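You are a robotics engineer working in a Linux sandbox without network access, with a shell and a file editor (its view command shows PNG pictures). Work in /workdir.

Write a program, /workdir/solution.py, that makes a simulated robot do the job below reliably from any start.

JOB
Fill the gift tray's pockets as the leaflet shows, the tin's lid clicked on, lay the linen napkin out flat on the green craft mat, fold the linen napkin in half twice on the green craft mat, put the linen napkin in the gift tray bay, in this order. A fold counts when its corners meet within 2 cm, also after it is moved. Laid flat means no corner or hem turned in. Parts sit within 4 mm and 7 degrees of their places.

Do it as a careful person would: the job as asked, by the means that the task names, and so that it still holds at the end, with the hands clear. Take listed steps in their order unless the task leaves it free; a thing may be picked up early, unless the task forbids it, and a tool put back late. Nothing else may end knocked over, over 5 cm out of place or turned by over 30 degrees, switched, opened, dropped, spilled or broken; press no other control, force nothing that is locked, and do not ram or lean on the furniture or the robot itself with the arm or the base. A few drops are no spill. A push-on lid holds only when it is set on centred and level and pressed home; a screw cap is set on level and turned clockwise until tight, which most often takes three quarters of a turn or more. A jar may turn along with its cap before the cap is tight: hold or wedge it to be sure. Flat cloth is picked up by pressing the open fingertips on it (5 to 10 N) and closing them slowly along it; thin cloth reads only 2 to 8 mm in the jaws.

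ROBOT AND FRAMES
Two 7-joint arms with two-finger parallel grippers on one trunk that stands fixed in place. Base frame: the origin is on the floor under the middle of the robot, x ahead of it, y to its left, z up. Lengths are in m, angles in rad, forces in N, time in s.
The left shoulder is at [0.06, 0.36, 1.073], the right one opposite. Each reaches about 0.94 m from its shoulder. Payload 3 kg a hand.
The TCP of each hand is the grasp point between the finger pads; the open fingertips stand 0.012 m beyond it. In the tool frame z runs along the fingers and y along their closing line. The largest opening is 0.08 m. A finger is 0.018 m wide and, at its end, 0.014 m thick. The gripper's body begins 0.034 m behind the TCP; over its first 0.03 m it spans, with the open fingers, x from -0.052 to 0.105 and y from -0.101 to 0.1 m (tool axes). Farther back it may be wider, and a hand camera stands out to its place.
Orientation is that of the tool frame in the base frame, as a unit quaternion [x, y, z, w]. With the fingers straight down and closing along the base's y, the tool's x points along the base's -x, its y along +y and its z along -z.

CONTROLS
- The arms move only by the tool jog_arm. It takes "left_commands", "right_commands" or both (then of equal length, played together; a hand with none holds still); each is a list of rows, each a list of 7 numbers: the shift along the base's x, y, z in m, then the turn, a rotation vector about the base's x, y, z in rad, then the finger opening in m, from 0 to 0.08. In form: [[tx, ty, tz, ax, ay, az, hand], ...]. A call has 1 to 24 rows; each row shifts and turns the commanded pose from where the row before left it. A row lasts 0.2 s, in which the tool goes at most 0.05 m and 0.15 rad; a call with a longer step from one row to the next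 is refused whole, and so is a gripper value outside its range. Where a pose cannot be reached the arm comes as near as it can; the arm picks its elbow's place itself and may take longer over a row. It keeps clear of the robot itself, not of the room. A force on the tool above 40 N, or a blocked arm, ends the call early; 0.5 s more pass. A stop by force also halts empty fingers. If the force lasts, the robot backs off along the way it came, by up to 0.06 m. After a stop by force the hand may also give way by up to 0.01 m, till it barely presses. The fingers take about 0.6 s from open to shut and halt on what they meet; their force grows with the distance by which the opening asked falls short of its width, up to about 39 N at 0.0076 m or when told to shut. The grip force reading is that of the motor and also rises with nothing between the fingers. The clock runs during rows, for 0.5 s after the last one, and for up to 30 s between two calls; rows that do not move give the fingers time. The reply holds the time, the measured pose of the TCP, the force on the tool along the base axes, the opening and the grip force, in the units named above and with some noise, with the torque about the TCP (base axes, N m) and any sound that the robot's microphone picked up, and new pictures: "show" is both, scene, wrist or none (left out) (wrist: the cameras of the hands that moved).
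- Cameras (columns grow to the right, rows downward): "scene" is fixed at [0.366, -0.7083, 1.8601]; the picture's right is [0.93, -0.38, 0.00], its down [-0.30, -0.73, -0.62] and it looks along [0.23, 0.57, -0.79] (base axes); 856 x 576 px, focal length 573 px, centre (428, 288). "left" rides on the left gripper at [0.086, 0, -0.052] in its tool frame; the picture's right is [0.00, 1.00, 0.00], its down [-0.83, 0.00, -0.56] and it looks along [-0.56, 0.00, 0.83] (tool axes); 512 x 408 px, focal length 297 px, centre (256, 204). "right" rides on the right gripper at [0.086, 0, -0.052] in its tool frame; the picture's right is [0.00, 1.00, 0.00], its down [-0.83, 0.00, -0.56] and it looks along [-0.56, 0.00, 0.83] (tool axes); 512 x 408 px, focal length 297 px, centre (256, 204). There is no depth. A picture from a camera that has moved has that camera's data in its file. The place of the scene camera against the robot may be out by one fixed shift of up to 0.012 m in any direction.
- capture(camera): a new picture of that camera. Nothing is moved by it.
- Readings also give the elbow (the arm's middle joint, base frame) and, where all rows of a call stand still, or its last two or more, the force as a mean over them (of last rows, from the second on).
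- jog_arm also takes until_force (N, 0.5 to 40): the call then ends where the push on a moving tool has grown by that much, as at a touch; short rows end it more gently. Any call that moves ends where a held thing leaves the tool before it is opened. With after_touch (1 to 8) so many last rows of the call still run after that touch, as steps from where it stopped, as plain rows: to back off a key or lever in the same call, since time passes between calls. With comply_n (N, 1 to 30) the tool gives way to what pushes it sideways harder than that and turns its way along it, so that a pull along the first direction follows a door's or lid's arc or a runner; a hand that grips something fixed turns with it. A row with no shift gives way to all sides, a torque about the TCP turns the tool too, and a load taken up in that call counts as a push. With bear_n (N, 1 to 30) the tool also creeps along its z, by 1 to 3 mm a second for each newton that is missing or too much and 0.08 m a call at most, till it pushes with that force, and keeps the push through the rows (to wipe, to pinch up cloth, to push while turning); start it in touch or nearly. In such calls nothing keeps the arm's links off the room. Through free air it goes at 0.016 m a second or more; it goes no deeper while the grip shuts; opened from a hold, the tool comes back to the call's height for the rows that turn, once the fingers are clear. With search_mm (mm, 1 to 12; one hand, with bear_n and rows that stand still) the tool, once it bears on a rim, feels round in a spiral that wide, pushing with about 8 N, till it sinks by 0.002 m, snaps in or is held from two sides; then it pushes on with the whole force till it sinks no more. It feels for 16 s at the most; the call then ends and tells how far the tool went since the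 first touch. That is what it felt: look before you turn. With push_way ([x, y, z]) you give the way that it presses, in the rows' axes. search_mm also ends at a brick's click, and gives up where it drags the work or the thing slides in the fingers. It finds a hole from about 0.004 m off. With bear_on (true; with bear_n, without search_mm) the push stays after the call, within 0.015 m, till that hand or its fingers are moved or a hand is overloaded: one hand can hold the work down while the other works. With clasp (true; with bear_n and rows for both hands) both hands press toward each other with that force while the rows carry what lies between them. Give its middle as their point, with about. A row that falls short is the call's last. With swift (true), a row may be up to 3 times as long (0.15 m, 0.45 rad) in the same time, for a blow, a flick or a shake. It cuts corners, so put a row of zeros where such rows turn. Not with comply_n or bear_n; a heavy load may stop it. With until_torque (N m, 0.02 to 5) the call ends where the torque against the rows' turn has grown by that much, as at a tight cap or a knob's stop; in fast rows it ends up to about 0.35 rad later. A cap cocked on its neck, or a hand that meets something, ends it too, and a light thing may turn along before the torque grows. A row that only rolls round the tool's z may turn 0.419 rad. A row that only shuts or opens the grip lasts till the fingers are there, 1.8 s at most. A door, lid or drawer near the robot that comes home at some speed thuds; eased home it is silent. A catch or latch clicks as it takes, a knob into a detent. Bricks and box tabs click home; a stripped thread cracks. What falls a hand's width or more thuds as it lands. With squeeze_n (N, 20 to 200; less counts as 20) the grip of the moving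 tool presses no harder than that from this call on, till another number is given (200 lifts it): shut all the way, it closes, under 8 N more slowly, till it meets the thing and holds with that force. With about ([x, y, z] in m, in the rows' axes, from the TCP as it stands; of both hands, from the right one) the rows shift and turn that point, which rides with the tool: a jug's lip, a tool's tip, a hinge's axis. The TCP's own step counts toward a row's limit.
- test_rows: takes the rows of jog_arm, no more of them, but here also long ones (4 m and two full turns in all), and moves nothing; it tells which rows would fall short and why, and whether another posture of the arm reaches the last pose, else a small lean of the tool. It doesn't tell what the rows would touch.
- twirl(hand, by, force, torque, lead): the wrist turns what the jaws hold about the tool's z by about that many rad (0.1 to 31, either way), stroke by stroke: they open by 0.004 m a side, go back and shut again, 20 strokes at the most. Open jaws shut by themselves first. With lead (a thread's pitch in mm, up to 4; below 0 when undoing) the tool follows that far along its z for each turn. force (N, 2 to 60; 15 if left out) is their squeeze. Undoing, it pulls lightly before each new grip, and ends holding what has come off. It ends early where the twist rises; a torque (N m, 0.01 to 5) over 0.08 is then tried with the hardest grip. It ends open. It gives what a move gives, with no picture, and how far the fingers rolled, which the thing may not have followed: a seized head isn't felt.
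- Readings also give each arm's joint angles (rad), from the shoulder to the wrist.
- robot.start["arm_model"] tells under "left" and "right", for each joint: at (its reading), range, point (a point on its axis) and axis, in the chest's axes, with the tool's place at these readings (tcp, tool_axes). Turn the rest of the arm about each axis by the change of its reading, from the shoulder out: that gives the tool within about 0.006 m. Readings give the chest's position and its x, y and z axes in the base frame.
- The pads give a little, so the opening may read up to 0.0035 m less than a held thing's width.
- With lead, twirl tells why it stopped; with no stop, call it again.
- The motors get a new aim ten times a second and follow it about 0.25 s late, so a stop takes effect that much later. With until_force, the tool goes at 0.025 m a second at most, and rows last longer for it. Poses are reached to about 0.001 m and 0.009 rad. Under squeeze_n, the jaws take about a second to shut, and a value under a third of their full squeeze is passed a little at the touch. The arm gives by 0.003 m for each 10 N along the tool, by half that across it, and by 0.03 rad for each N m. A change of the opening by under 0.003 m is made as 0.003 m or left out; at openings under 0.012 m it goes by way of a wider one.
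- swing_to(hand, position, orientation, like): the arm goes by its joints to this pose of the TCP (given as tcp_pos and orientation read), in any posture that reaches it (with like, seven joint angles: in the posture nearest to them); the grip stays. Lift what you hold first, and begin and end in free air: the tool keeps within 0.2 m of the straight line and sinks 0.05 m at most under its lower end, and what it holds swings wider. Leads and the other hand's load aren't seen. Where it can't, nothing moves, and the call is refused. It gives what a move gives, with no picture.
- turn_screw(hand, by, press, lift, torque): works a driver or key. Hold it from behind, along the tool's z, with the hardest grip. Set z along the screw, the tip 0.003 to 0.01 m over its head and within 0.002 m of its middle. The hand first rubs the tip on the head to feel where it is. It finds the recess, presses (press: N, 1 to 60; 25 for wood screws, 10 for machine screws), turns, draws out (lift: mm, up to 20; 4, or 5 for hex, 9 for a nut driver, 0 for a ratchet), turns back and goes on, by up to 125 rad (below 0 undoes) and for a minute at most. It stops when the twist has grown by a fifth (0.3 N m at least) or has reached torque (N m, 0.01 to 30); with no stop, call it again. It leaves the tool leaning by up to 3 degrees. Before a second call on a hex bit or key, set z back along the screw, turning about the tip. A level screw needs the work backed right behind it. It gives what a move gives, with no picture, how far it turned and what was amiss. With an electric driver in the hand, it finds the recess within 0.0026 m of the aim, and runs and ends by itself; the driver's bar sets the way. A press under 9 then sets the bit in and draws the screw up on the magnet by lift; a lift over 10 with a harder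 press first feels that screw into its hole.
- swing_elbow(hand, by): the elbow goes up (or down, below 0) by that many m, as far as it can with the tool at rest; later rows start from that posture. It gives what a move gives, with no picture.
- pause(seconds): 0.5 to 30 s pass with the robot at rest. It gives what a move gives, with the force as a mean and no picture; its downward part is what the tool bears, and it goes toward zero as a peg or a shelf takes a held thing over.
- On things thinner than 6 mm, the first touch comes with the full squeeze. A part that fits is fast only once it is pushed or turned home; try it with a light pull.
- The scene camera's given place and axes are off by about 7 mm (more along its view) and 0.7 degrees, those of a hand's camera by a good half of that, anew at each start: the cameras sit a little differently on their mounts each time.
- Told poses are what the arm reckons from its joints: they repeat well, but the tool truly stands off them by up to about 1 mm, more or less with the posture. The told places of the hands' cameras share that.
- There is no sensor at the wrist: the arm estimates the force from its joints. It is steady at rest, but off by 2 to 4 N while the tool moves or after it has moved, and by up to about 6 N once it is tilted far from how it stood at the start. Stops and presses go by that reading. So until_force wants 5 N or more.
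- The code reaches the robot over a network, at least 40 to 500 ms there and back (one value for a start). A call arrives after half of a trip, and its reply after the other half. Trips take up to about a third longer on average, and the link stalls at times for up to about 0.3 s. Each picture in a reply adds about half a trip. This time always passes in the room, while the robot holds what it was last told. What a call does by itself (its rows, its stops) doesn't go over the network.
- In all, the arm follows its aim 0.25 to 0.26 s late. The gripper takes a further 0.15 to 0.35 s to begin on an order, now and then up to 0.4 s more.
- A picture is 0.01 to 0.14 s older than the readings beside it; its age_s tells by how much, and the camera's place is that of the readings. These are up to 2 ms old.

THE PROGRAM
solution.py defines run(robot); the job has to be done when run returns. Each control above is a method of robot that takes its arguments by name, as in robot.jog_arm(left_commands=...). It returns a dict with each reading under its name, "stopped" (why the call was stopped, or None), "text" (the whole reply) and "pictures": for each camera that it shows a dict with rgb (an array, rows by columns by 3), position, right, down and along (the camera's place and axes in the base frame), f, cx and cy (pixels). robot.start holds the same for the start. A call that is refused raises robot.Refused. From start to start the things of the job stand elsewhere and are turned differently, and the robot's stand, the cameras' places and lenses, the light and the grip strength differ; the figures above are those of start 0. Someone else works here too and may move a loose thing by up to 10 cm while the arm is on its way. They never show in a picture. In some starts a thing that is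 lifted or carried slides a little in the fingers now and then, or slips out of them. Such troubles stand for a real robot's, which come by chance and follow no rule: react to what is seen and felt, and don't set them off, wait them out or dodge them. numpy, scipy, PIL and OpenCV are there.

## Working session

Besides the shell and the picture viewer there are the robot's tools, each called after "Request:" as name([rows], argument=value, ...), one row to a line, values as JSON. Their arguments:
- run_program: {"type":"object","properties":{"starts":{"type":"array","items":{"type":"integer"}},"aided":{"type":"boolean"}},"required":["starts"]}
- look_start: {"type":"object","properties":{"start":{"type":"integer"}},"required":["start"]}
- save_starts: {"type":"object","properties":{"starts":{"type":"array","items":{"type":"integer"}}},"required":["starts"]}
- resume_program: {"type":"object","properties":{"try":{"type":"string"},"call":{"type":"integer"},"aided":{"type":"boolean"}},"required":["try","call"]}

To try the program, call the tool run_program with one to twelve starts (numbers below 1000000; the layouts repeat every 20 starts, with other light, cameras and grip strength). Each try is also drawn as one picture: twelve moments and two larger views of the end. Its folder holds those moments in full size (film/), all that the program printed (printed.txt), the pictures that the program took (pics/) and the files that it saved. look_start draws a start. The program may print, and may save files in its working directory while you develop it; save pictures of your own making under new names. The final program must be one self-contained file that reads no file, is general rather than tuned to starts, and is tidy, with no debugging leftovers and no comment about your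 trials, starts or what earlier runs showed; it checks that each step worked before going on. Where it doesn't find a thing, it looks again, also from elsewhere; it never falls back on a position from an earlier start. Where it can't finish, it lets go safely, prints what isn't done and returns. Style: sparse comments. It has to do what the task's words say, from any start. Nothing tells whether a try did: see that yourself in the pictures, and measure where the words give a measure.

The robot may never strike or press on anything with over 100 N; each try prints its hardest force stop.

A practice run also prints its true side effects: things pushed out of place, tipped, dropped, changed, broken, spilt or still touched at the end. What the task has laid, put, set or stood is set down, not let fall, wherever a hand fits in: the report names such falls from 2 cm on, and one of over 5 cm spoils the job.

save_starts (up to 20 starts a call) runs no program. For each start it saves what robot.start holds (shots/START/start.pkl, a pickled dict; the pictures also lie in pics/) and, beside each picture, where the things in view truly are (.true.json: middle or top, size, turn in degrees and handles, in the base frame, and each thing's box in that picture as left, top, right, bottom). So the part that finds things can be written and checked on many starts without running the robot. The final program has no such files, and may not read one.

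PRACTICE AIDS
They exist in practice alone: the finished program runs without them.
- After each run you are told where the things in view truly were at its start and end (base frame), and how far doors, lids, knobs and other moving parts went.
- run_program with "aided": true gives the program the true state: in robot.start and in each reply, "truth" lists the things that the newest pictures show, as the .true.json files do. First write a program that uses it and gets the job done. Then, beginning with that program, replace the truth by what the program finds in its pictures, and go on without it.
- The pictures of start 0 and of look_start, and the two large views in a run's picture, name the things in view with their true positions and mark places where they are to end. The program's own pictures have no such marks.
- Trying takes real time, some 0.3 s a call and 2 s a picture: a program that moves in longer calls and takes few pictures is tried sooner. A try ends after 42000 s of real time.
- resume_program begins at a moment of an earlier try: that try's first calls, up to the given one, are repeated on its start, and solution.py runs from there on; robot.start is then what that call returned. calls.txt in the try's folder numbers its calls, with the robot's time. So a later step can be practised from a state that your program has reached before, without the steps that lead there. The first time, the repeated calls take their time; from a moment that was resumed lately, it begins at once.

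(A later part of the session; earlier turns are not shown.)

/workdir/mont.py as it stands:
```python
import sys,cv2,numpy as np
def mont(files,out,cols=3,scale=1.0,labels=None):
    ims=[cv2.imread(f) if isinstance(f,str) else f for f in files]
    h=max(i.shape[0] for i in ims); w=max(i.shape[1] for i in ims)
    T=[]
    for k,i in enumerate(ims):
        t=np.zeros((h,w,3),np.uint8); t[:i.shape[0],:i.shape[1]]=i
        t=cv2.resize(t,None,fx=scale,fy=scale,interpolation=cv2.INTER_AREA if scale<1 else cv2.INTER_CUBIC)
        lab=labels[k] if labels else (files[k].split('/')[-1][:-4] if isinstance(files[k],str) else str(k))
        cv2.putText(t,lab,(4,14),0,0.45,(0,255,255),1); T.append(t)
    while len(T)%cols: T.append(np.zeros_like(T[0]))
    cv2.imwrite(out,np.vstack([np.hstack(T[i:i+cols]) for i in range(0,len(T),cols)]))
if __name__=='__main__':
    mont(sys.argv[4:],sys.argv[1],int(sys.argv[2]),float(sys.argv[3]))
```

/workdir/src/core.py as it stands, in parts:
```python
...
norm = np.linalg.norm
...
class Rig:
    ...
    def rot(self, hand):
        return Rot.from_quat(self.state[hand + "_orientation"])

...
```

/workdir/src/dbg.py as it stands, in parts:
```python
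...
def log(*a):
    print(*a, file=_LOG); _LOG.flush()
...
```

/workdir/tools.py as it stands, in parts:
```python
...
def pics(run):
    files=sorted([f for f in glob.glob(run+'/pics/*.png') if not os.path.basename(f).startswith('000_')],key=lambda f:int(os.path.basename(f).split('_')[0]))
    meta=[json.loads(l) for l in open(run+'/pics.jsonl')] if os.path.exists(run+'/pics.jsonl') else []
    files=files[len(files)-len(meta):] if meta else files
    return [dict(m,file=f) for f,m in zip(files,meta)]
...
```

```bash
cd /workdir; cat > an30.py <<'E'
import sys,re,glob,json,numpy as np
from scipy.spatial.transform import Rotation as R
for r in sorted(sum([glob.glob('runs/'+x) for x in sys.argv[1].split(',')],[])):
    L=open(r+'/log.txt').read().splitlines(); P={}
    for l in open(r+'/pics.jsonl'):
        p=json.loads(l); P[p['call']]=p
    hist=[];call=None;part=None
    for l in L:
        m=re.match(r'(\d+) pic right',l)
        if m: call=int(m[1])
        if l.startswith('plan '): hist=[]; part=l.split()[1]
        if l.startswith('in hand'): sh=float(l.split()[3])
        m=re.match(r'hand (\w+) err \[(.*?)\] true (\[.*?\]).* tilt (\d+)',l)
        if m and call in P:
            s=P[call]['state']; rot=R.from_quat(s['right_orientation'])
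            hist.append((rot.inv().apply(np.array(eval(m[3]))-s['right_tcp_pos'])*1000,int(m[4])))
        if l.startswith('slid') and len(hist)>=3:
            v=[np.array(x.split(),float) for x in re.findall(r'\[(.*?)\]',l)]
            t=hist[-1][0]-hist[1][0]
            if np.abs(t[[0,2]]).max()>2 or np.abs(v[0][[0,2]]).max()>3 or hist[-1][1]>3: print(r[5:],part,'true',t.round(1),'tilt',hist[-1][1],'seen',v[0].round(1),v[1].round(0),'share %.2f'%sh)
E
python3 an30.py '051*,052*,053*'; grep -c "^slid" runs/05[123]*/log.txt | cut -d: -f2 | paste -sd+ | bc; cat src/see_tray.py
```

```text
051_start41 matchbox true [-0.1  1.1 -0.9] tilt 3 seen [ 3.1  0.1 -4.3] [-2. -0.  1.] share 0.69
051_start41 matchbox true [-0.7  0.8 -0.9] tilt 4 seen [ 4.1  0.3 -6.2] [-1. -0. -1.] share 0.60
051_start41 matchbox true [ 0.1 -0.1  0.5] tilt 0 seen [ 3.5 -0.3 -2.7] [-1.  1.  1.] share 0.74
051_start41 matchbox true [-0.   0.2  0.1] tilt 2 seen [ 3.3 -0.4 -3.4] [-2.  0.  1.] share 0.74
051_start43 lid true [-0.3  1.1  0.7] tilt 4 seen [0.1 0.7 0.6] [-0. -4. -0.] share 0.86
051_start43 lid true [-0.8  1.  -0.3] tilt 4 seen [ 1.6 -0.5 -0.1] [-1. -5.  0.] share 0.90
051_start44 lid true [ 0.1 -0.2 -0. ] tilt 0 seen [ 4.   0.1 -0.7] [-1.  0. -0.] share 0.74
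051_start44 lid true [ 0.1 -0.5  0.7] tilt 0 seen [5.  0.2 0.1] [ 1. -2.  0.] share 0.83
051_start44 lid true [ 0.6  0.2 -0.5] tilt 11 seen [1.6 0.2 1.4] [0. 2. 0.] share 0.75
051_start44 matchbox true [-0.7  0.4  2.6] tilt 0 seen [0.  0.3 3.1] [-0.  1. -0.] share 0.90
051_start44 matchbox true [ 0.2 -1.   3.1] tilt 1 seen [3.8 0.6 1.8] [0. 0. 0.] share 0.87
051_start44 matchbox true [-0.3 -0.3  3.4] tilt 1 seen [3.6 1.  1.3] [0. 0. 1.] share 0.87
051_start44 matchbox true [-0.7  0.   2.4] tilt 1 seen [3.5 1.1 1.3] [0. 0. 0.] share 0.90
051_start44 matchbox true [-0.5  0.4  3.6] tilt 1 seen [ 7.7  2.2 -2.5] [ 0.  0. -0.] share 0.63
051_start44 matchbox true [-0.3 -0.2  2.4] tilt 1 seen [3.6 0.9 0.8] [-0.  1. -0.] share 0.93
051_start44 matchbox true [-0.1  0.2  2.4] tilt 1 seen [3.8 1.  0.6] [ 0.  0. -0.] share 0.90
051_start44 matchbox true [ 0.  -0.1  1.6] tilt 1 seen [3.7 1.2 0.6] [-0.  1. -0.] share 0.90
051_start44 matchbox true [ 0.3 -0.1  1.6] tilt 1 seen [3.5 0.1 0.5] [0. 2. 0.] share 0.93
051_start44 matchbox true [-0.5 -0.2  0.5] tilt 1 seen [ 3.3  0.6 -0.4] [ 0.  1. -0.] share 0.89
051_start46 lid true [ 0.4 -0.1  0.4] tilt 0 seen [ 4.7 -0.2 -1.1] [-0. -2. -0.] share 0.77
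051_start46 lid true [ 0.7 -0.3  0.8] tilt 0 seen [ 4.9 -0.1 -0.5] [ 0. -3.  0.] share 0.94
051_start49 matchbox true [ 0.2 -0.7 -0.7] tilt 0 seen [ 2.9 -0.8 -3.2] [-0.  1.  1.] share 0.88
051_start49 matchbox true [0.3 0.1 0.4] tilt 1 seen [ 3.1 -0.5 -2.9] [-0.  0.  1.] share 0.93
051_start51 cup true [-0.3  0.1 -0.2] tilt 0 seen [ 3.3  0.3 -2.6] [ 0. -0.  0.] share 0.53
051_start54 cup true [ 0.5 -0.1  0.6] tilt 0 seen [ 3.2  1.1 -1.4] [-2.  1. -0.] share 0.60
051_start54 cup true [-0.3  0.3 -1.6] tilt 10 seen [ 3.9  0.7 -3.7] [-1. -6. -0.] share 0.67
051_start54 matchbox true [-0.6 -0.1  2.7] tilt 0 seen [ 0.3 -1.2  3. ] [ 0. -1.  2.] share 0.85
051_start54 matchbox true [-0.2  0.3  2.7] tilt 1 seen [ 2.3 -1.2  1. ] [1. 2. 0.] share 0.96
051_start54 matchbox true [-0.8  0.5  2.6] tilt 1 seen [ 1.8 -1.2  1.5] [-0.  2.  1.] share 0.95
051_start54 matchbox true [-0.6  0.2  2.3] tilt 1 seen [ 1.7 -1.3  1.5] [-0.  1.  1.] share 1.00
051_start54 matchbox true [-0.6  0.1  2.3] tilt 1 seen [ 1.8 -1.3  2. ] [-0.  1.  1.] share 1.00
051_start54 matchbox true [-0.2  0.6  2.1] tilt 1 seen [ 2.  -1.1  1.8] [-0.  1.  2.] share 1.00
052_start42 cup true [ 0.1  0.1 -0.3] tilt 0 seen [ 4.  -0.2 -2.9] [ 0.  0. -0.] share 0.55
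052_start44 lid true [ 0.9  0.7 -0.3] tilt 0 seen [ 3.8  0.1 -0.3] [-0. -0. -0.] share 0.88
052_start46 tin true [ 0.7 -0.2 -0.2] tilt 0 seen [ 3.1  0.7 -1.3] [-1.  1. -0.] share 0.97
052_start46 cup true [ 0.1 -0.8 -0.5] tilt 0 seen [ 4.5  0.2 -3.4] [-0.  0. -0.] share 0.63
052_start50 matchbox true [ 0.1 -0.8  0.1] tilt 0 seen [-6.5 -0.   8. ] [-0.  0. -0.] share 0.80
052_start50 matchbox true [ 0.   0.3 -0.1] tilt 2 seen [-5.1 -0.1  6.2] [-0.  0. -0.] share 0.83
052_start58 matchbox true [-0.3 -1.1  2.9] tilt 0 seen [ 0.8 -1.2  3.3] [ 0. -1.  0.] share 0.91
052_start59 matchbox true [-1.4 -0.6  4.6] tilt 0 seen [-1.3  0.3  6.9] [1. 1. 0.] share 0.94
053_start60 cup true [ 0.2 -0.7  0.4] tilt 0 seen [ 3.6 -0.6 -2.7] [-0. -0.  0.] share 0.56
053_start64 cup true [ 2.6  1.1 -0.4] tilt 0 seen [ 2.8  1.4 -2.2] [-1.  0. -0.] share 0.54
053_start64 lid true [-0.5  0.7 -0.4] tilt 0 seen [ 3.5  0.2 -0.6] [ 0. -3.  0.] share 0.89
053_start66 cup true [-0.8  0.4 -0.1] tilt 0 seen [ 3.3  0.5 -2.7] [-0. -0. -0.] share 0.55
053_start68 cup true [ 0.3 -0.2 -0.4] tilt 0 seen [-3.2 -0.4  1. ] [ 0. -2.  0.] share 0.52
053_start70 matchbox true [-1.2 -0.2 -0.5] tilt 0 seen [-7.2 -2.3  8.4] [-0.  0. -0.] share 0.75
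053_start70 matchbox true [-1.9 -0.7 -1.1] tilt 1 seen [-7.   0.1  7.4] [0. 0. 0.] share 0.64
053_start70 matchbox true [-0.7 -0.3 -1. ] tilt 2 seen [-5.8 -2.3  6.2] [-0.  0. -0.] share 0.77
053_start71 matchbox true [0.3 0.1 6. ] tilt 1 seen [-0.  -0.3  5.5] [-0.  0.  1.] share 0.97


# ---------------------------------------------------------------- seeing the tray and its parts

RIM = 0.768
FLOOR = 0.752
TRAY = np.array([0.113, 0.152])
BAY = np.array([0.0, 0.037])
ROW = -0.1113
DARK, TEAL, PURPLE, RED = np.array([(-1, -1, -1), (-3, 1.5, 1.5), (0, -3, 3), (3, -3, 0)]) / 3
LEVEL = np.array([0.02, 0.02, 0, 0, 0, 0.2])
LOOSE = np.array([0.004, 0.004, 0.004, 0.03, 0.03, 0.05])


def ring(radius, z, xy=(0, 0)):
    return np.array([at(xy + radius * heading(a), z) for a in np.arange(48) * np.pi / 24])


def oblong(half, z, xy=(0, 0)):
    return np.array([at(xy + np.multiply(half, s), z) for s in ((1, 1), (-1, 1), (-1, -1), (1, -1))])


def attitude(pose):
    """A pose is the place of a thing's foot, its tilt about x and y, and its yaw."""
    return Rot.from_rotvec([pose[3], pose[4], 0]) * Rot.from_rotvec([0, 0, pose[5]])


def pose_of(foot, rot):
    axis = rot.apply(UP)
    tilt = unit(np.cross(UP, axis)) * np.arccos(np.clip(axis[2], -1, 1))
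    return np.r_[foot, tilt[:2], (Rot.from_rotvec(-tilt) * rot).as_rotvec()[2]]


def placed(pose, points):
    return attitude(pose).apply(points) + pose[:3]


class Contour:
    """One level ring, its near side, or the silhouette of several. Its inside has more of the colour than its outside."""

    def __init__(self, colour, *rings, bevel=0.0, count=48, near=False):
        self.colour, self.points = np.float32(colour), np.vstack(rings)
        self.solid, self.bevel, self.count, self.near = len(rings) > 1, bevel, count, near

    def trace(self, view, pose):
        loop = self.points
        if self.solid:
            loop = loop[cv2.convexHull(np.float32(view.project(placed(pose, loop))), returnPoints=False).ravel()]
        loop = np.vstack([loop, loop[:1]])
        path = np.r_[0, np.cumsum(norm(np.diff(loop, axis=0), axis=1))]
        marks = (np.arange(self.count) + 0.5) / self.count * path[-1]
        return [np.stack([np.interp(marks + d, path, c) for c in loop.T], 1) for d in (0, 1e-4)]

    def seek(self, view, pose, span):
        """Points of the contour, its normals there, the edges found along these, and how many points are in view."""
        points, ahead = self.trace(view, pose)
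        pixels = view.project(placed(pose, points))
        along = view.project(placed(pose, ahead)) - pixels
        along /= np.maximum(norm(along, axis=1, keepdims=True), 1e-9)
        normal = along[:, ::-1] * [1, -1]
        outer = view.project(placed(pose, points + 0.01 * (points - self.points.mean(0)))) - pixels
        normal *= np.sign(np.sum(normal * outer, 1, keepdims=True))
        sunk = points + self.bevel * (np.cross(UP, ahead - points) / 1e-4 - 1.25 * UP)
        twin = np.minimum(np.sum((view.project(placed(pose, sunk)) - pixels) * normal, 1, keepdims=True), 0)
        offsets = np.arange(-span, span + 0.1, 0.25)

        def shade(shift):
            places = pixels[:, None] + (offsets + shift)[..., None] * normal[:, None]
            return sum(view.sample(view.light, places + k * along[:, None]) for k in (-1.5, 0, 1.5)) @ self.colour / 3

        step = sum(np.sqrt(np.maximum(shade(shift - 0.7) - shade(shift + 0.7), 0)) for shift in (0, twin)) / 2
        best = np.argmax(step * (1 - 0.15 * (offsets / span) ** 2), axis=1)
        in_view = view.sample(view.clear, pixels[None])[0] > 0.99
        if self.near:
            spokes = attitude(pose).apply(points - self.points.mean(0))
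            in_view &= spokes @ unit(view.pos - placed(pose, self.points.mean(0))) > 0.35 * norm(spokes, axis=1)
        found = in_view & (step[np.arange(self.count), best] > 0.24) & (np.abs(offsets[best]) < span)
        return points[found], normal[found], (pixels + offsets[best, None] * normal)[found], in_view.sum()


def fit(contours, views, pose, slack, spans=(8, 5, 3, 2), mount=None):
    """Moves the pose, and the camera's mount if one is given, till the contours lie on edges. Also tells the share that does."""
    slack = np.r_[slack, np.repeat([0.003, 0.005], 3) * (mount is not None)]
    first, free = np.r_[pose, np.zeros(6)], np.flatnonzero(slack)
    x = np.r_[pose, np.zeros(6) if mount is None else mount]

    def misses(x):
        if mount is not None:
            for view in views:
                view.correct(x[6:])
        return np.concatenate([np.sum((v.project(placed(x, p)) - edges) * n, 1) for v, p, n, edges, _ in marks if len(p)])

    for span in spans:
        marks = [(view, *contour.seek(view, x, span)) for view in views for contour in contours]
        if sum(len(m[1]) for m in marks) < 10:
            return x, 0.0
        for width in (span / 2, span / 4, 0.5):
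            miss = misses(x)
            slopes = np.stack([(misses(x + 1e-3 * slack * (np.arange(12) == i)) - miss) / 1e-3 for i in free], 1)
            weighted = slopes.T / (width ** 2 + miss ** 2)
            x[free] -= slack[free] * np.linalg.solve(weighted @ slopes + np.eye(len(free)), weighted @ miss + (x - first)[free] / slack[free])
    expected = max(sum(m[4] for m in marks), sum(c.count * (0.2 if c.near else 0.45) for c in contours))
    allowed = max(1.0, 0.0006 * views[0].f / norm(views[0].pos - x[:3]))
    return x, float(np.sum(np.abs(misses(x)) < allowed) / expected)


def tints(light):
    return np.stack([light[..., 0] - light[..., 1], light[..., 1] - light[..., 2], light.mean(-1)], -1)


def wooden(view, wood):
    return np.float32(np.all(np.abs(tints(view.light) - wood) < [0.1, 0.11, 0.8], axis=-1))


class Part:
    """Size and looks of a part; heights count from its foot, tints from the bench's wood."""

    def __init__(self, name, half, height, contours, patch, tint, spread, pocket, clear, squeeze=200, close_up=None):
        self.name, self.half, self.height = name, np.broadcast_to(half, 2), height
        self.contours, self.close_up = contours, close_up or contours
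        self.patch, self.tint, self.spread = patch, np.array(tint), np.array(spread)
        self.pocket, self.clear, self.squeeze = np.array([pocket, ROW]), clear, squeeze
        self.round = np.ndim(half) == 0

    def outline(self, z):
        return ring(self.half[0], z)[::3] if self.round else np.vstack([oblong(self.half * [k, 1], z) for k in (1, 0.35)])

    def fit(self, views, pose, slack=LEVEL, spans=(8, 5, 3, 2), held=False):
        x, share = fit(self.close_up if held else self.contours, views, pose, np.r_[slack[:5], slack[5] * (not self.round)], spans)
        return x[:6], share

    def likeness(self, view, wood):
        return np.float32(np.exp(-np.sum(((tints(view.light) - wood - self.tint) / self.spread) ** 2, -1))) * view.clear

    def candidates(self, view, wood, zone):
        """The places in the zone where the picture shows most of this part's patch of colour."""
        inner, outer, z = self.patch
        chart = Chart(zone.centre, np.abs(zone.axes).T @ zone.half + 0.05, 0.002)
        radii = chart.step * np.hypot(*np.mgrid[-22:23, -22:23])
        patch, round_it = (inner <= radii) & (radii <= outer), np.abs(radii - max(outer, self.half[0]) - 0.008) < 0.004
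        like = chart.draw(view, self.likeness(view, wood), BENCH + z)
        like = like if self.round else ndimage.grey_closing(like, 8)
        score = cv2.filter2D(like, -1, patch / patch.sum() - 0.5 * round_it / round_it.sum())
        score -= 0.4 * cv2.dilate(cv2.blur(like, (4, 4)), np.uint8(round_it))
        score *= cv2.filter2D(chart.draw(view, wooden(view, wood), BENCH + z), -1, round_it / round_it.sum())
        peaks = (score == ndimage.maximum_filter(score, 13)) & (score > 0.03) & zone.holds(chart.xy)
        return sorted(zip(score[peaks], map(tuple, chart.xy[peaks])), reverse=True)[:5]

    def locate(self, views, wood, zone, taken=()):
        """The pose of the part upright on the bench, or None."""
        best, found = 0.0, None
        for view in views:
            for score, xy in self.candidates(view, wood, zone):
                for yaw in [0.0] if self.round else np.arange(6) * np.pi / 6:
                    pose, share = self.fit([view], [*xy, BENCH, 0, 0, yaw])
                    if share > 0.6 and all(norm(pose[:2] - other[:2]) > 0.02 for other in taken):
                        if len(views) > 1:
                            pose, share = self.fit(views, pose, LEVEL, (3, 2))
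                        if share > 0.6 and share + 0.3 * score > best:
                            best, found = share + 0.3 * score, pose
        return found


TIN = Part("tin", 0.026, 0.04, [Contour(TEAL, ring(0.0234, 0.04))],
           (0, 0.022, 0.039), (-0.68, -0.32, -0.25), (0.25, 0.15, 0.7), 0.012, 0.019)
CUP = Part("cup", 0.0265, 0.034, [Contour((0, 0, 1), ring(0.0266, 0.0337)), Contour(DARK, ring(0.0222, 0.033))],
           (0.022, 0.026, 0.034), (-0.12, -0.2, 0.3), (0.14, 0.14, 0.35), 0.0798, 0.0185)
LID = Part("lid", 0.0285, 0.012, [Contour(TEAL, ring(0.0281, 0), ring(0.0282, 0.0116))],
           (0, 0.027, 0.01), (-0.95, -0.3, -0.27), (0.25, 0.15, 0.7), 0.012, 0.002)
CANDLE = Part("candle", 0.022, 0.05, [Contour(PURPLE, ring(0.0193, 0), ring(0.0221, 0.0457))],
              (0, 0.02, 0.04), (0.12, -0.77, 0), (0.25, 0.3, 0.9), 0.0798, 0.032)
MATCHBOX = Part("matchbox", (0.0265, 0.0075), 0.036, [Contour(RED, oblong((0.0263, 0.0073), 0), oblong((0.0263, 0.0073), 0.0356))],
                (0, 0.02, 0.022), (0.95, -0.12, -0.6), (0.5, 0.25, 0.9), -0.0906, 0.02, 20)
VIAL = Part("vial", 0.0135, 0.062, [Contour((-1, 0, 0), ring(0.0084, 0.047), ring(0.0085, 0.0615), count=36),
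                                    Contour((0, -0.5, -0.5), ring(0.013, 0.034), ring(0.0128, 0.04), count=24)],
            (0, 0.008, 0.06), (-0.12, -0.26, -0.95), (0.22, 0.17, 0.45), -0.0477, 0.022,
            close_up=[Contour((0, k, k), ring(0.0135, z), count=72, near=True) for k, z in ((0.5, 0.0168), (-0.5, 0.0335))])
PARTS = TIN, CUP, LID, CANDLE, MATCHBOX, VIAL
POCKETS = [Contour(DARK, oblong((0.1063, 0.1086), 0, BAY), count=96),
           Contour(DARK, oblong((0.0104, 0.0292), 0, MATCHBOX.pocket), bevel=0.002, count=32),
           Contour(DARK, ring(0.0163, 0, VIAL.pocket), bevel=0.002, count=24),
           Contour(DARK, ring(0.0287, 0, TIN.pocket), bevel=0.002, count=36),
           Contour(DARK, ring(0.0292, 0, CUP.pocket), bevel=0.002, count=36)]


def locate_tray(view, before=None):
    """The pose of the tray's rim, or None."""
    chart = Chart(view.on_plane(view.centre, RIM), 0.5, 0.004)
    red, yellow, light = np.moveaxis(tints(view.light), -1, 0)
    bench = np.quantile(np.r_[0.2, red[(yellow > 0.2) & (red > 0.05) & (light > 4.2)]], 0.3)
    brown = np.float32(np.interp(red - bench, (0.02, 0.13, 0.3, 0.4), (-0.1, 0.14, 0.14, -0.1)))
    brown = chart.draw(view, brown * view.clear, RIM)
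    patch, guesses = Chart((0, 0), 0.22, chart.step), [] if before is None else [(1.0, *before[:2], before[5])]
    for yaw in np.radians(np.arange(-90, 90, 5)):
        box = Frame((0, 0), yaw, TRAY)
        inside, round_it = box.holds(patch.xy), box.holds(patch.xy, -0.02) & ~box.holds(patch.xy)
        score = cv2.filter2D(brown, -1, inside / inside.sum() - round_it / round_it.sum(), borderType=cv2.BORDER_CONSTANT)
        guesses.append((score.max(), *chart.xy.reshape(-1, 2)[score.argmax()], yaw))
    for _, x, y, yaw in sorted(guesses, reverse=True)[:16]:
        pose, share = max((fit(POCKETS, [view], [x, y, RIM, 0, 0, yaw + turn], LEVEL, (10, 7, 5, 3, 2)) for turn in (0, np.pi)), key=lambda f: f[1])
        if share > 0.55:
            return pose[:6]
    return Nonebash: bc: command not found
```

```bash
cd /workdir; awk '/^## matchbox/{f=1} /^## vial/{f=0} f' runs/053_start71/log.txt | sed 's/ q\[[^]]*\]//g; s/stops so far.*hardest at/H/; s/stopped in row/row/; s/(right hand): the force on the tool//; s/; the commanded.*//' | grep -v " pic " | cut -c1-150 | head -50; grep -h "^## \|^tray\|^calibrated\|refound" runs/053_start71/log.txt | head -18;  python3 - <<'E'
import json
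for l in open('/workdir/runs/053_start71/pics.jsonl'):
    p=json.loads(l)
    t=[t for t in p['truth'] or [] if t['name']=='wooden gift tray']
    if t and p['tag'] in('matchbox','vial'): print(p['call'],t[0]['centre'],t[0]['yaw'],end='; ')
E
```

```text
## matchbox
plan matchbox [ 1.168   0.032   0.     -0.6555 -0.0067  0.053 ]
108 t155.2 w620 jog  R [0.4731, -0.4299, 0.8451] F[0.8, 0.0, 0.5] g0.075 0.1N
refind matchbox 1.0
near matchbox err [0.1 0.1 0. ] true [0.475, -0.431, 0.758] [0.74, 0.776] tilt 0 -0.4
110 t156.3 w624 jog  R [0.474, -0.4295, 0.8014] F[1.4, -1.0, 0.1] g0.075 0.0N
111 t158.2 w629 jog {'until_force': 12} R [0.4738, -0.43, 0.7715] F[0.6, -0.4, 0.1] g0.075 0.1N
in hand matchbox 1.0 [ 0.0957 -0.4169 52.9446]
hand matchbox err [ 0.  -0.1 -0.4] true [0.475, -0.431, 0.758] [0.74, 0.776] tilt 0 -0.1
113 t160.2 w638 jog {'squeeze_n': 20} R [0.4737, -0.4299, 0.7715] F[0.7, -0.4, 0.4] g0.0527 19.7N
in hand matchbox 1.0 [ 0.0935 -0.5237 53.0807]
hand matchbox err [-0.  -0.1 -0.3] true [0.475, -0.431, 0.758] [0.74, 0.776] tilt 0 0.1
115 t161.8 w646 jog  R [0.4736, -0.4294, 0.847] F[1.2, -1.2, -0.2] g0.0524 19.7N
116 t164.9 w659 jog  R [0.4205, -0.191, 0.8465] F[0.7, -0.7, 0.1] g0.0524 19.5N
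tray [-0.7819  0.364   2.7701] 0.66
in hand matchbox 0.9696969696969697 [ 0.6145 -0.5702 88.7738]
hand matchbox err [ 0.4 -0.4  0.2] true [0.422, -0.191, 0.827] [0.809, 0.846] tilt 1 -0.2
slid [-0.0411 -0.2676  5.547 ] [-0.2916  0.165   1.4124]
118 t166.1 w665 jog  R [0.419, -0.1911, 0.8466] F[0.1, 0.2, 0.3] g0.0524 19.4N
119 t167.1 w669 jog  R [0.4185, -0.1909, 0.8095] F[0.0, -0.5, 0.7] g0.0524 18.8N
120 t168.8 w679 jog {'until_force': 12} R [0.4191, -0.1909, 0.8028] F[1.9, 0.0, 0.4] g0.0524 19.8N row 5  changed by as much as was asked
landed [0. 0.] [-0.6208  1.5518 13.7562]
121 t169.7 w685 jog  R [0.4192, -0.191, 0.8097] F[0.7, 0.4, -0.1] g0.0524 19.5N
122 t170.6 w688 jog  R [0.4166, -0.1925, 0.81] F[1.2, -0.3, -0.8] g0.0524 19.6N
123 t172.3 w697 jog {'until_force': 12} R [0.4165, -0.1923, 0.805] F[0.7, 0.4, 0.7] g0.0524 19.5N row 5  changed by as much as was asked
landed [0.0025 0.    ] [-3.2211  0.0777 15.9555]
124 t173.1 w701 jog  R [0.4167, -0.1921, 0.8103] F[1.1, -0.5, 0.3] g0.0524 19.4N
125 t174.0 w704 jog  R [0.4222, -0.192, 0.81] F[0.1, -1.2, 0.8] g0.0524 19.7N
126 t175.8 w714 jog {'until_force': 12} R [0.422, -0.1921, 0.8033] F[0.6, -0.1, -0.6] g0.0524 18.8N row 6  changed by as much as was asked
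landed [-0.0025  0.    ] [ 2.2792  0.2741 14.2555]
127 t176.7 w719 jog  R [0.422, -0.1922, 0.8095] F[0.1, 0.2, 0.2] g0.0524 19.7N
128 t177.8 w724 jog  R [0.4204, -0.1901, 0.8102] F[-0.6, -0.4, 0.8] g0.0524 19.4N
129 t179.6 w733 jog {'until_force': 12} R [0.4206, -0.1908, 0.8027] F[0.5, -0.5, 0.6] g0.0524 20.0N row 6  changed by as much as was asked
landed [0.     0.0025] [ 0.8795  1.7259 13.657 ]
130 t180.5 w737 jog  R [0.4196, -0.1899, 0.8097] F[-0.4, -0.5, 0.6] g0.0524 19.7N
131 t181.4 w740 jog  R [0.4196, -0.1936, 0.8098] F[0.5, -0.3, -0.6] g0.0524 19.2N
132 t184.0 w759 jog {'until_force': 12} R [0.4197, -0.194, 0.7889] F[0.7, 0.1, 2.2] g0.0524 19.8N row 10  changed by as much as was asked
landed [ 0.     -0.0025] [-0.0205 -1.4741 -0.143 ]
133 t185.2 w766 jog  R [0.4197, -0.194, 0.7889] F[0.6, -0.3, 1.9] g0.0644 0.0N
134 t186.7 w770 jog  R [0.419, -0.1937, 0.8804] F[0.0, 0.4, -0.9] g0.0644 0.1N
seated matchbox 0.48 [  0.0542  -1.3941 -13.0316]
seated matchbox err [0.5 0.5 0. ] true [0.421, -0.194, 0.77] [0.752, 0.788] tilt 0 0.0
## prep
calibrated right [ 0.5148 -0.0801  0.768   0.      0.      0.0001 -0.002   0.0041 -0.0016  0.0058  0.0005  0.008 ] 0.9621136590229312
calibrated left [ 0.5148 -0.0801  0.768   0.      0.      0.0001 -0.0036 -0.0013  0.0061 -0.0058 -0.0027 -0.0059] 0.9278752436647173
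## tin
refound [-0.0976  0.571  -1.3969]
## tin
tray [-0.2024 -0.7402  1.3318] 0.55
## cup
tray [-0.9293 -0.08   -4.3527] 0.58
## lid
tray [-0.3911 -0.5795 -3.7798] 0.8
## candle
tray [ 0.3046 -0.1112 -0.0671] 0.39
## matchbox
tray [-0.7819  0.364   2.7701] 0.66
## vial
tray [-0.7355 -0.5434  1.5566] 0.93
## mat
109 [0.514, -0.081, 0.754] -90.0; 112 [0.514, -0.081, 0.754] -90.0; 114 [0.514, -0.081, 0.754] -90.0; 117 [0.514, -0.081, 0.754] -90.0; 135 [0.513, -0.082, 0.754] -90.0; 137 [0.513, -0.082, 0.754] -90.0; 140 [0.513, -0.082, 0.754] -90.0; 142 [0.513, -0.082, 0.754] -90.0; 145 [0.513, -0.082, 0.754] -90.0; 151 [0.513, -0.082, 0.754] -90.0; 
```

```bash
cd /workdir; cat > an31.py <<'E'
import sys,re,glob,json,numpy as np
mm=lambda x:np.round(np.array(x)*1000).astype(int).tolist()
for r in sorted(sum([glob.glob('runs/'+x) for x in sys.argv[1].split(',')],[])):
    try: L=open(r+'/log.txt').read().splitlines()
    except: continue
    tag='';blk=[];flat=None;last=None;out=None;n=0
    for l in L:
        if l.startswith('## '):
            tag=l[3:]
            if tag=='F1': blk=[];flat=last
            if tag=='grab': n+=1
        m=re.search(r'pic left (\[\[.*\]\])',l)
        if m: last=np.array(eval(m[1]))
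        if tag=='F1': blk.append(l)
        if l.startswith('GAPS o1 ') and blk:
            i=[k for k,x in enumerate(blk) if 'squeeze_n' in x][0]
            P=lambda x:[np.array(eval(y)) for y in re.findall(r'[LR] (\[.*?\])',x)]
            pl,pr=P(blk[i]); c=last
            left=flat[:,1]>flat[:,1].mean(); near=flat[:,0]<flat[:,0].mean()
            ml,mr=flat[left].mean(0),flat[~left].mean(0)
            nl=np.flatnonzero(left&near)[0]
            d=lambda s:(c[s&near][0]-c[s&~near][0])[:2]
            sk=np.linalg.norm(flat[left&~near]-flat[~left&near])-np.linalg.norm(flat[left&near]-flat[~left&~near])
            print('\n'+r[5:].replace('_start','/'),'round',n,'nl',nl,'skew',mm(sk),'pinch',mm([(pl-ml)[0],(pr-mr)[0]]),'near-far L',mm(d(left)),'R',mm(d(~left)),end=' ')
            blk=[]; idx=[np.flatnonzero(a&b)[0] for a,b in ((left,~near),(left,near),(~left,near),(~left,~near))]
        if l.startswith('GAPS o2 '):
            c=last[idx]; print('| o2',l.split()[2],'L1..4',mm((c-c[1:3].mean(0))[:,:2]),end='')
E
python3 an31.py '038*,039*,051*,053*' | sed 's/, /,/g; s/runs.//'
```

```text
038/0 round 3 nl 2 skew -5 pinch [2,6] near-far L [-18,11] R [-1,11] 
038/1 round 1 nl 2 skew -2 pinch [2,5] near-far L [-38,16] R [1,19] 
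038/11 round 1 nl 2 skew -7 pinch [4,-1] near-far L [-3,0] R [-8,3] | o2 25 L1..4 [[-15,5],[-7,5],[7,-5],[10,0]]
038/13 round 1 nl 2 skew -1 pinch [0,2] near-far L [-5,0] R [-4,5] 
038/14 round 1 nl 2 skew 4 pinch [2,4] near-far L [-7,15] R [32,19] 
038/14 round 2 nl 2 skew -4 pinch [4,5] near-far L [-7,19] R [32,23] 
038/4 round 1 nl 2 skew 2 pinch [2,6] near-far L [-4,11] R [19,15] 
038/5 round 1 nl 2 skew -6 pinch [4,6] near-far L [-1,12] R [23,19] 
038/8 round 1 nl 2 skew -1 pinch [1,5] near-far L [-7,18] R [15,36] 
038/9 round 1 nl 2 skew -1 pinch [1,2] near-far L [-5,0] R [-5,4] 
038/9 round 3 nl 2 skew -11 pinch [8,6] near-far L [4,8] R [-5,4] 
039/23 round 2 nl 2 skew -2 pinch [5,1] near-far L [-4,0] R [-22,24] | o2 76 L1..4 [[-34,28],[-16,9],[17,-9],[23,67]]
039/24 round 1 nl 2 skew -4 pinch [1,2] near-far L [-6,2] R [-2,4] | o2 43 L1..4 [[-18,16],[9,-18],[-9,18],[-9,20]]
039/26 round 1 nl 2 skew 1 pinch [-4,0] near-far L [-8,2] R [-4,4] | o2 69 L1..4 [[-38,26],[-25,2],[26,-2],[-4,54]]
039/26 round 4 nl 1 skew 9 pinch [-2,3] near-far L [-9,-1] R [-1,5] | o2 15 L1..4 [[-6,7],[-1,-1],[1,1],[6,-1]]
039/28 round 1 nl 2 skew -1 pinch [1,3] near-far L [-6,0] R [-2,6] | o2 75 L1..4 [[-14,55],[-26,7],[26,-6],[-7,62]]
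039/28 round 2 nl 0 skew -5 pinch [0,2] near-far L [-2,3] R [-2,6] | o2 112 L1..4 [[-6,84],[-48,11],[48,-11],[3,93]]
039/33 round 1 nl 2 skew -1 pinch [0,1] near-far L [-6,1] R [-1,6] | o2 29 L1..4 [[-25,7],[-2,2],[3,-2],[0,4]]
051/40 round 1 nl 2 skew 0 pinch [5,4] near-far L [-4,2] R [1,4] | o2 14 L1..4 [[-14,2],[0,-1],[0,1],[-4,5]]
051/43 round 2 nl 2 skew -4 pinch [7,2] near-far L [-5,4] R [-32,21] 
051/44 round 1 nl 2 skew -6 pinch [2,0] near-far L [-5,3] R [-3,5] | o2 16 L1..4 [[-15,4],[-1,1],[1,-1],[-2,6]]
051/45 round 1 nl 2 skew -5 pinch [3,1] near-far L [-6,6] R [-2,5] | o2 12 L1..4 [[-12,1],[-1,0],[0,0],[0,2]]
051/49 round 1 nl 2 skew -3 pinch [7,5] near-far L [-2,1] R [-1,6] | o2 19 L1..4 [[-18,2],[1,-2],[-1,2],[-6,6]]
051/50 round 2 nl 2 skew -6 pinch [5,3] near-far L [-5,2] R [1,9] | o2 20 L1..4 [[-18,5],[-1,-1],[2,1],[-1,8]]
051/51 round 1 nl 2 skew 2 pinch [3,4] near-far L [-7,1] R [-2,4] | o2 15 L1..4 [[-13,3],[-2,-2],[2,2],[1,7]]
051/54 round 2 nl 0 skew -6 pinch [6,2] near-far L [-5,5] R [-1,5] | o2 17 L1..4 [[-16,2],[-1,-1],[1,1],[-2,4]]
053/60 round 1 nl 2 skew -4 pinch [7,1] near-far L [-4,-13] R [-7,-6] 
053/60 round 2 nl 1 skew 0 pinch [8,2] near-far L [-2,-1] R [0,1] | o2 12 L1..4 [[-9,-3],[-2,-3],[2,3],[-2,6]]
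053/61 round 1 nl 2 skew 4 pinch [5,3] near-far L [-6,-2] R [-2,6] | o2 13 L1..4 [[-11,5],[-1,0],[2,0],[0,5]]
053/63 round 3 nl 2 skew 6 pinch [8,2] near-far L [-5,18] R [3,14] 
053/64 round 1 nl 2 skew -3 pinch [9,4] near-far L [10,19] R [0,5] 
053/64 round 2 nl 3 skew 20 pinch [4,6] near-far L [-7,-7] R [0,-1] | o2 13 L1..4 [[-9,0],[-3,-2],[4,3],[1,3]]
053/65 round 2 nl 2 skew 1 pinch [8,1] near-far L [-4,0] R [-3,1] | o2 15 L1..4 [[-10,3],[-1,-6],[1,5],[0,9]]
053/66 round 1 nl 2 skew -5 pinch [10,3] near-far L [29,-17] R [-5,-7] 
053/68 round 2 nl 2 skew -4 pinch [7,2] near-far L [-4,-12] R [-4,-1] 
053/69 round 2 nl 2 skew -9 pinch [10,-1] near-far L [-4,5] R [-4,7] | o2 17 L1..4 [[-8,-3],[2,-4],[-1,4],[-5,12]]
053/70 round 3 nl 2 skew -5 pinch [9,1] near-far L [29,-16] R [-6,-9] 
053/71 round 1 nl 2 skew -4 pinch [7,0] near-far L [-8,7] R [6,10] 
053/71 round 2 nl 1 skew 3 pinch [7,4] near-far L [-4,-2] R [-1,7] | o2 17 L1..4 [[-17,4],[-1,1],[0,-1],[-2,3]]
053/73 round 2 nl 2 skew 7 pinch [5,2] near-far L [-9,-1] R [-1,5] | o2 13 L1..4 [[-8,3],[1,-4],[-1,4],[1,9]]
053/74 round 1 nl 2 skew -5 pinch [7,2] near-far L [-5,2] R [-2,6] | o2 19 L1..4 [[-17,4],[-1,-1],[2,1],[-2,5]]
```

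```bash
cd /workdir; python3 tools.py '053_start74,053_start71,051_start49,053_start60,051_start45' F2,o2 7 0.6; for s in 053_start74 053_start71 051_start49 053_start60 051_start45; do echo $s; awk '/^## F2/{f=1} /^## refind/{f=0} /^## T/{f=1} /^## C/{f=0} f' runs/$s/log.txt | grep "pic left" | cut -c1-140; done
```

```text
053_start74
419 pic left [[0.653, 0.291, 0.743], [0.367, 0.31, 0.743], [0.365, 0.306, 0.743], [0.649, 0.293, 0.743]] 0.38 0.847
421 pic left [[0.635, 0.305, 0.743], [0.38, 0.316, 0.743], [0.378, 0.313, 0.743], [0.635, 0.302, 0.743]] 0.35 0.847
424 pic left [[0.686, 0.329, 0.77], [0.672, 0.334, 0.776], [0.672, 0.326, 0.765], [0.685, 0.328, 0.765]] 0.07 0.948
426 pic left [[0.601, 0.346, 0.746], [0.587, 0.345, 0.743], [0.603, 0.34, 0.743], [0.605, 0.342, 0.744]] 0.23 0.801
432 pic left [[0.601, 0.346, 0.746], [0.586, 0.345, 0.743], [0.602, 0.34, 0.743], [0.605, 0.342, 0.744]] 0.26 0.76
445 pic left [[0.78, 0.282, 0.746], [0.766, 0.282, 0.743], [0.782, 0.277, 0.743], [0.784, 0.279, 0.744]] 0.25 0.764
448 pic left [[0.508, 0.063, 0.749], [0.495, 0.065, 0.746], [0.51, 0.061, 0.746], [0.513, 0.062, 0.747]] 0.25 0.785
452 pic left [[0.508, 0.063, 0.749], [0.495, 0.065, 0.746], [0.51, 0.061, 0.746], [0.513, 0.062, 0.747]] 0.26 0.773
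053_start71
351 pic left [[0.418, 0.314, 0.744], [0.419, 0.311, 0.743], [0.693, 0.306, 0.743], [0.698, 0.305, 0.743]] 0.37 0.848
353 pic left [[0.434, 0.321, 0.744], [0.434, 0.317, 0.743], [0.687, 0.309, 0.743], [0.69, 0.31, 0.743]] 0.35 0.848
356 pic left [[0.668, 0.332, 0.772], [0.673, 0.333, 0.766], [0.68, 0.33, 0.769], [0.686, 0.33, 0.771]] 0.07 0.949
358 pic left [[0.582, 0.348, 0.743], [0.599, 0.345, 0.743], [0.6, 0.344, 0.743], [0.598, 0.347, 0.743]] 0.23 0.802
364 pic left [[0.58, 0.348, 0.743], [0.596, 0.345, 0.743], [0.597, 0.344, 0.743], [0.595, 0.347, 0.743]] 0.26 0.76
377 pic left [[0.823, 0.273, 0.743], [0.838, 0.27, 0.743], [0.839, 0.269, 0.743], [0.838, 0.271, 0.743]] 0.25 0.76
380 pic left [[0.561, 0.057, 0.746], [0.572, 0.054, 0.746], [0.569, 0.051, 0.747], [0.568, 0.052, 0.747]] 0.24 0.787
384 pic left [[0.561, 0.057, 0.746], [0.572, 0.054, 0.746], [0.569, 0.051, 0.747], [0.568, 0.053, 0.747]] 0.26 0.762
051_start49
327 pic left [[0.668, 0.24, 0.745], [0.38, 0.252, 0.744], [0.377, 0.251, 0.743], [0.664, 0.241, 0.743]] 0.38 0.846
329 pic left [[0.65, 0.253, 0.745], [0.395, 0.263, 0.744], [0.394, 0.263, 0.743], [0.65, 0.25, 0.743]] 0.34 0.846
332 pic left [[0.695, 0.275, 0.771], [0.667, 0.28, 0.773], [0.68, 0.273, 0.76], [0.689, 0.275, 0.764]] 0.06 0.95
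334 pic left [[0.598, 0.292, 0.746], [0.587, 0.288, 0.743], [0.606, 0.284, 0.743], [0.604, 0.288, 0.745]] 0.24 0.803
340 pic left [[0.598, 0.292, 0.746], [0.586, 0.288, 0.743], [0.605, 0.285, 0.743], [0.603, 0.288, 0.745]] 0.27 0.762
353 pic left [[0.784, 0.231, 0.746], [0.772, 0.227, 0.743], [0.791, 0.224, 0.743], [0.789, 0.227, 0.745]] 0.26 0.762
356 pic left [[0.509, 0.016, 0.754], [0.499, 0.015, 0.746], [0.517, 0.014, 0.746], [0.514, 0.015, 0.749]] 0.25 0.786
360 pic left [[0.509, 0.016, 0.754], [0.5, 0.015, 0.746], [0.517, 0.014, 0.746], [0.515, 0.015, 0.749]] 0.26 0.77
053_start60
406 pic left [[0.469, 0.306, 0.746], [0.47, 0.303, 0.743], [0.749, 0.292, 0.743], [0.75, 0.291, 0.743]] 0.38 0.847
408 pic left [[0.481, 0.311, 0.746], [0.482, 0.309, 0.743], [0.741, 0.295, 0.743], [0.741, 0.295, 0.743]] 0.35 0.847
411 pic left [[0.686, 0.324, 0.773], [0.693, 0.325, 0.77], [0.695, 0.326, 0.77], [0.704, 0.328, 0.776]] 0.06 0.949
413 pic left [[0.61, 0.332, 0.743], [0.617, 0.333, 0.743], [0.621, 0.337, 0.743], [0.617, 0.34, 0.744]] 0.23 0.801
419 pic left [[0.61, 0.332, 0.743], [0.617, 0.332, 0.743], [0.621, 0.337, 0.743], [0.617, 0.34, 0.744]] 0.26 0.759
432 pic left [[0.887, 0.273, 0.743], [0.894, 0.273, 0.743], [0.898, 0.278, 0.743], [0.894, 0.279, 0.744]] 0.25 0.76
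436 pic left [[0.624, 0.05, 0.746], [0.628, 0.048, 0.746], [0.629, 0.047, 0.746], [0.627, 0.047, 0.748]] 0.24 0.787
440 pic left [[0.624, 0.05, 0.746], [0.628, 0.048, 0.746], [0.629, 0.047, 0.746], [0.626, 0.047, 0.748]] 0.26 0.76
051_start45
283 pic left [[0.652, 0.298, 0.745], [0.366, 0.306, 0.743], [0.361, 0.301, 0.743], [0.648, 0.298, 0.743]] 0.39 0.847
285 pic left [[0.637, 0.308, 0.745], [0.384, 0.315, 0.743], [0.379, 0.312, 0.743], [0.634, 0.305, 0.743]] 0.35 0.847
288 pic left [[0.692, 0.337, 0.773], [0.671, 0.338, 0.777], [0.668, 0.334, 0.769], [0.687, 0.333, 0.769]] 0.06 0.948
290 pic left [[0.599, 0.35, 0.747], [0.587, 0.348, 0.743], [0.597, 0.347, 0.743], [0.598, 0.347, 0.746]] 0.23 0.799
301 pic left [[0.599, 0.349, 0.747], [0.587, 0.348, 0.743], [0.598, 0.347, 0.743], [0.599, 0.347, 0.746]] 0.26 0.757
319 pic left [[0.737, 0.28, 0.747], [0.726, 0.28, 0.743], [0.736, 0.278, 0.743], [0.738, 0.278, 0.746]] 0.25 0.759
322 pic left [[0.46, 0.064, 0.75], [0.453, 0.063, 0.746], [0.46, 0.062, 0.746], [0.462, 0.062, 0.75]] 0.25 0.785
326 pic left [[0.46, 0.064, 0.75], [0.453, 0.063, 0.746], [0.46, 0.062, 0.746], [0.462, 0.062, 0.75]] 0.26 0.767
```

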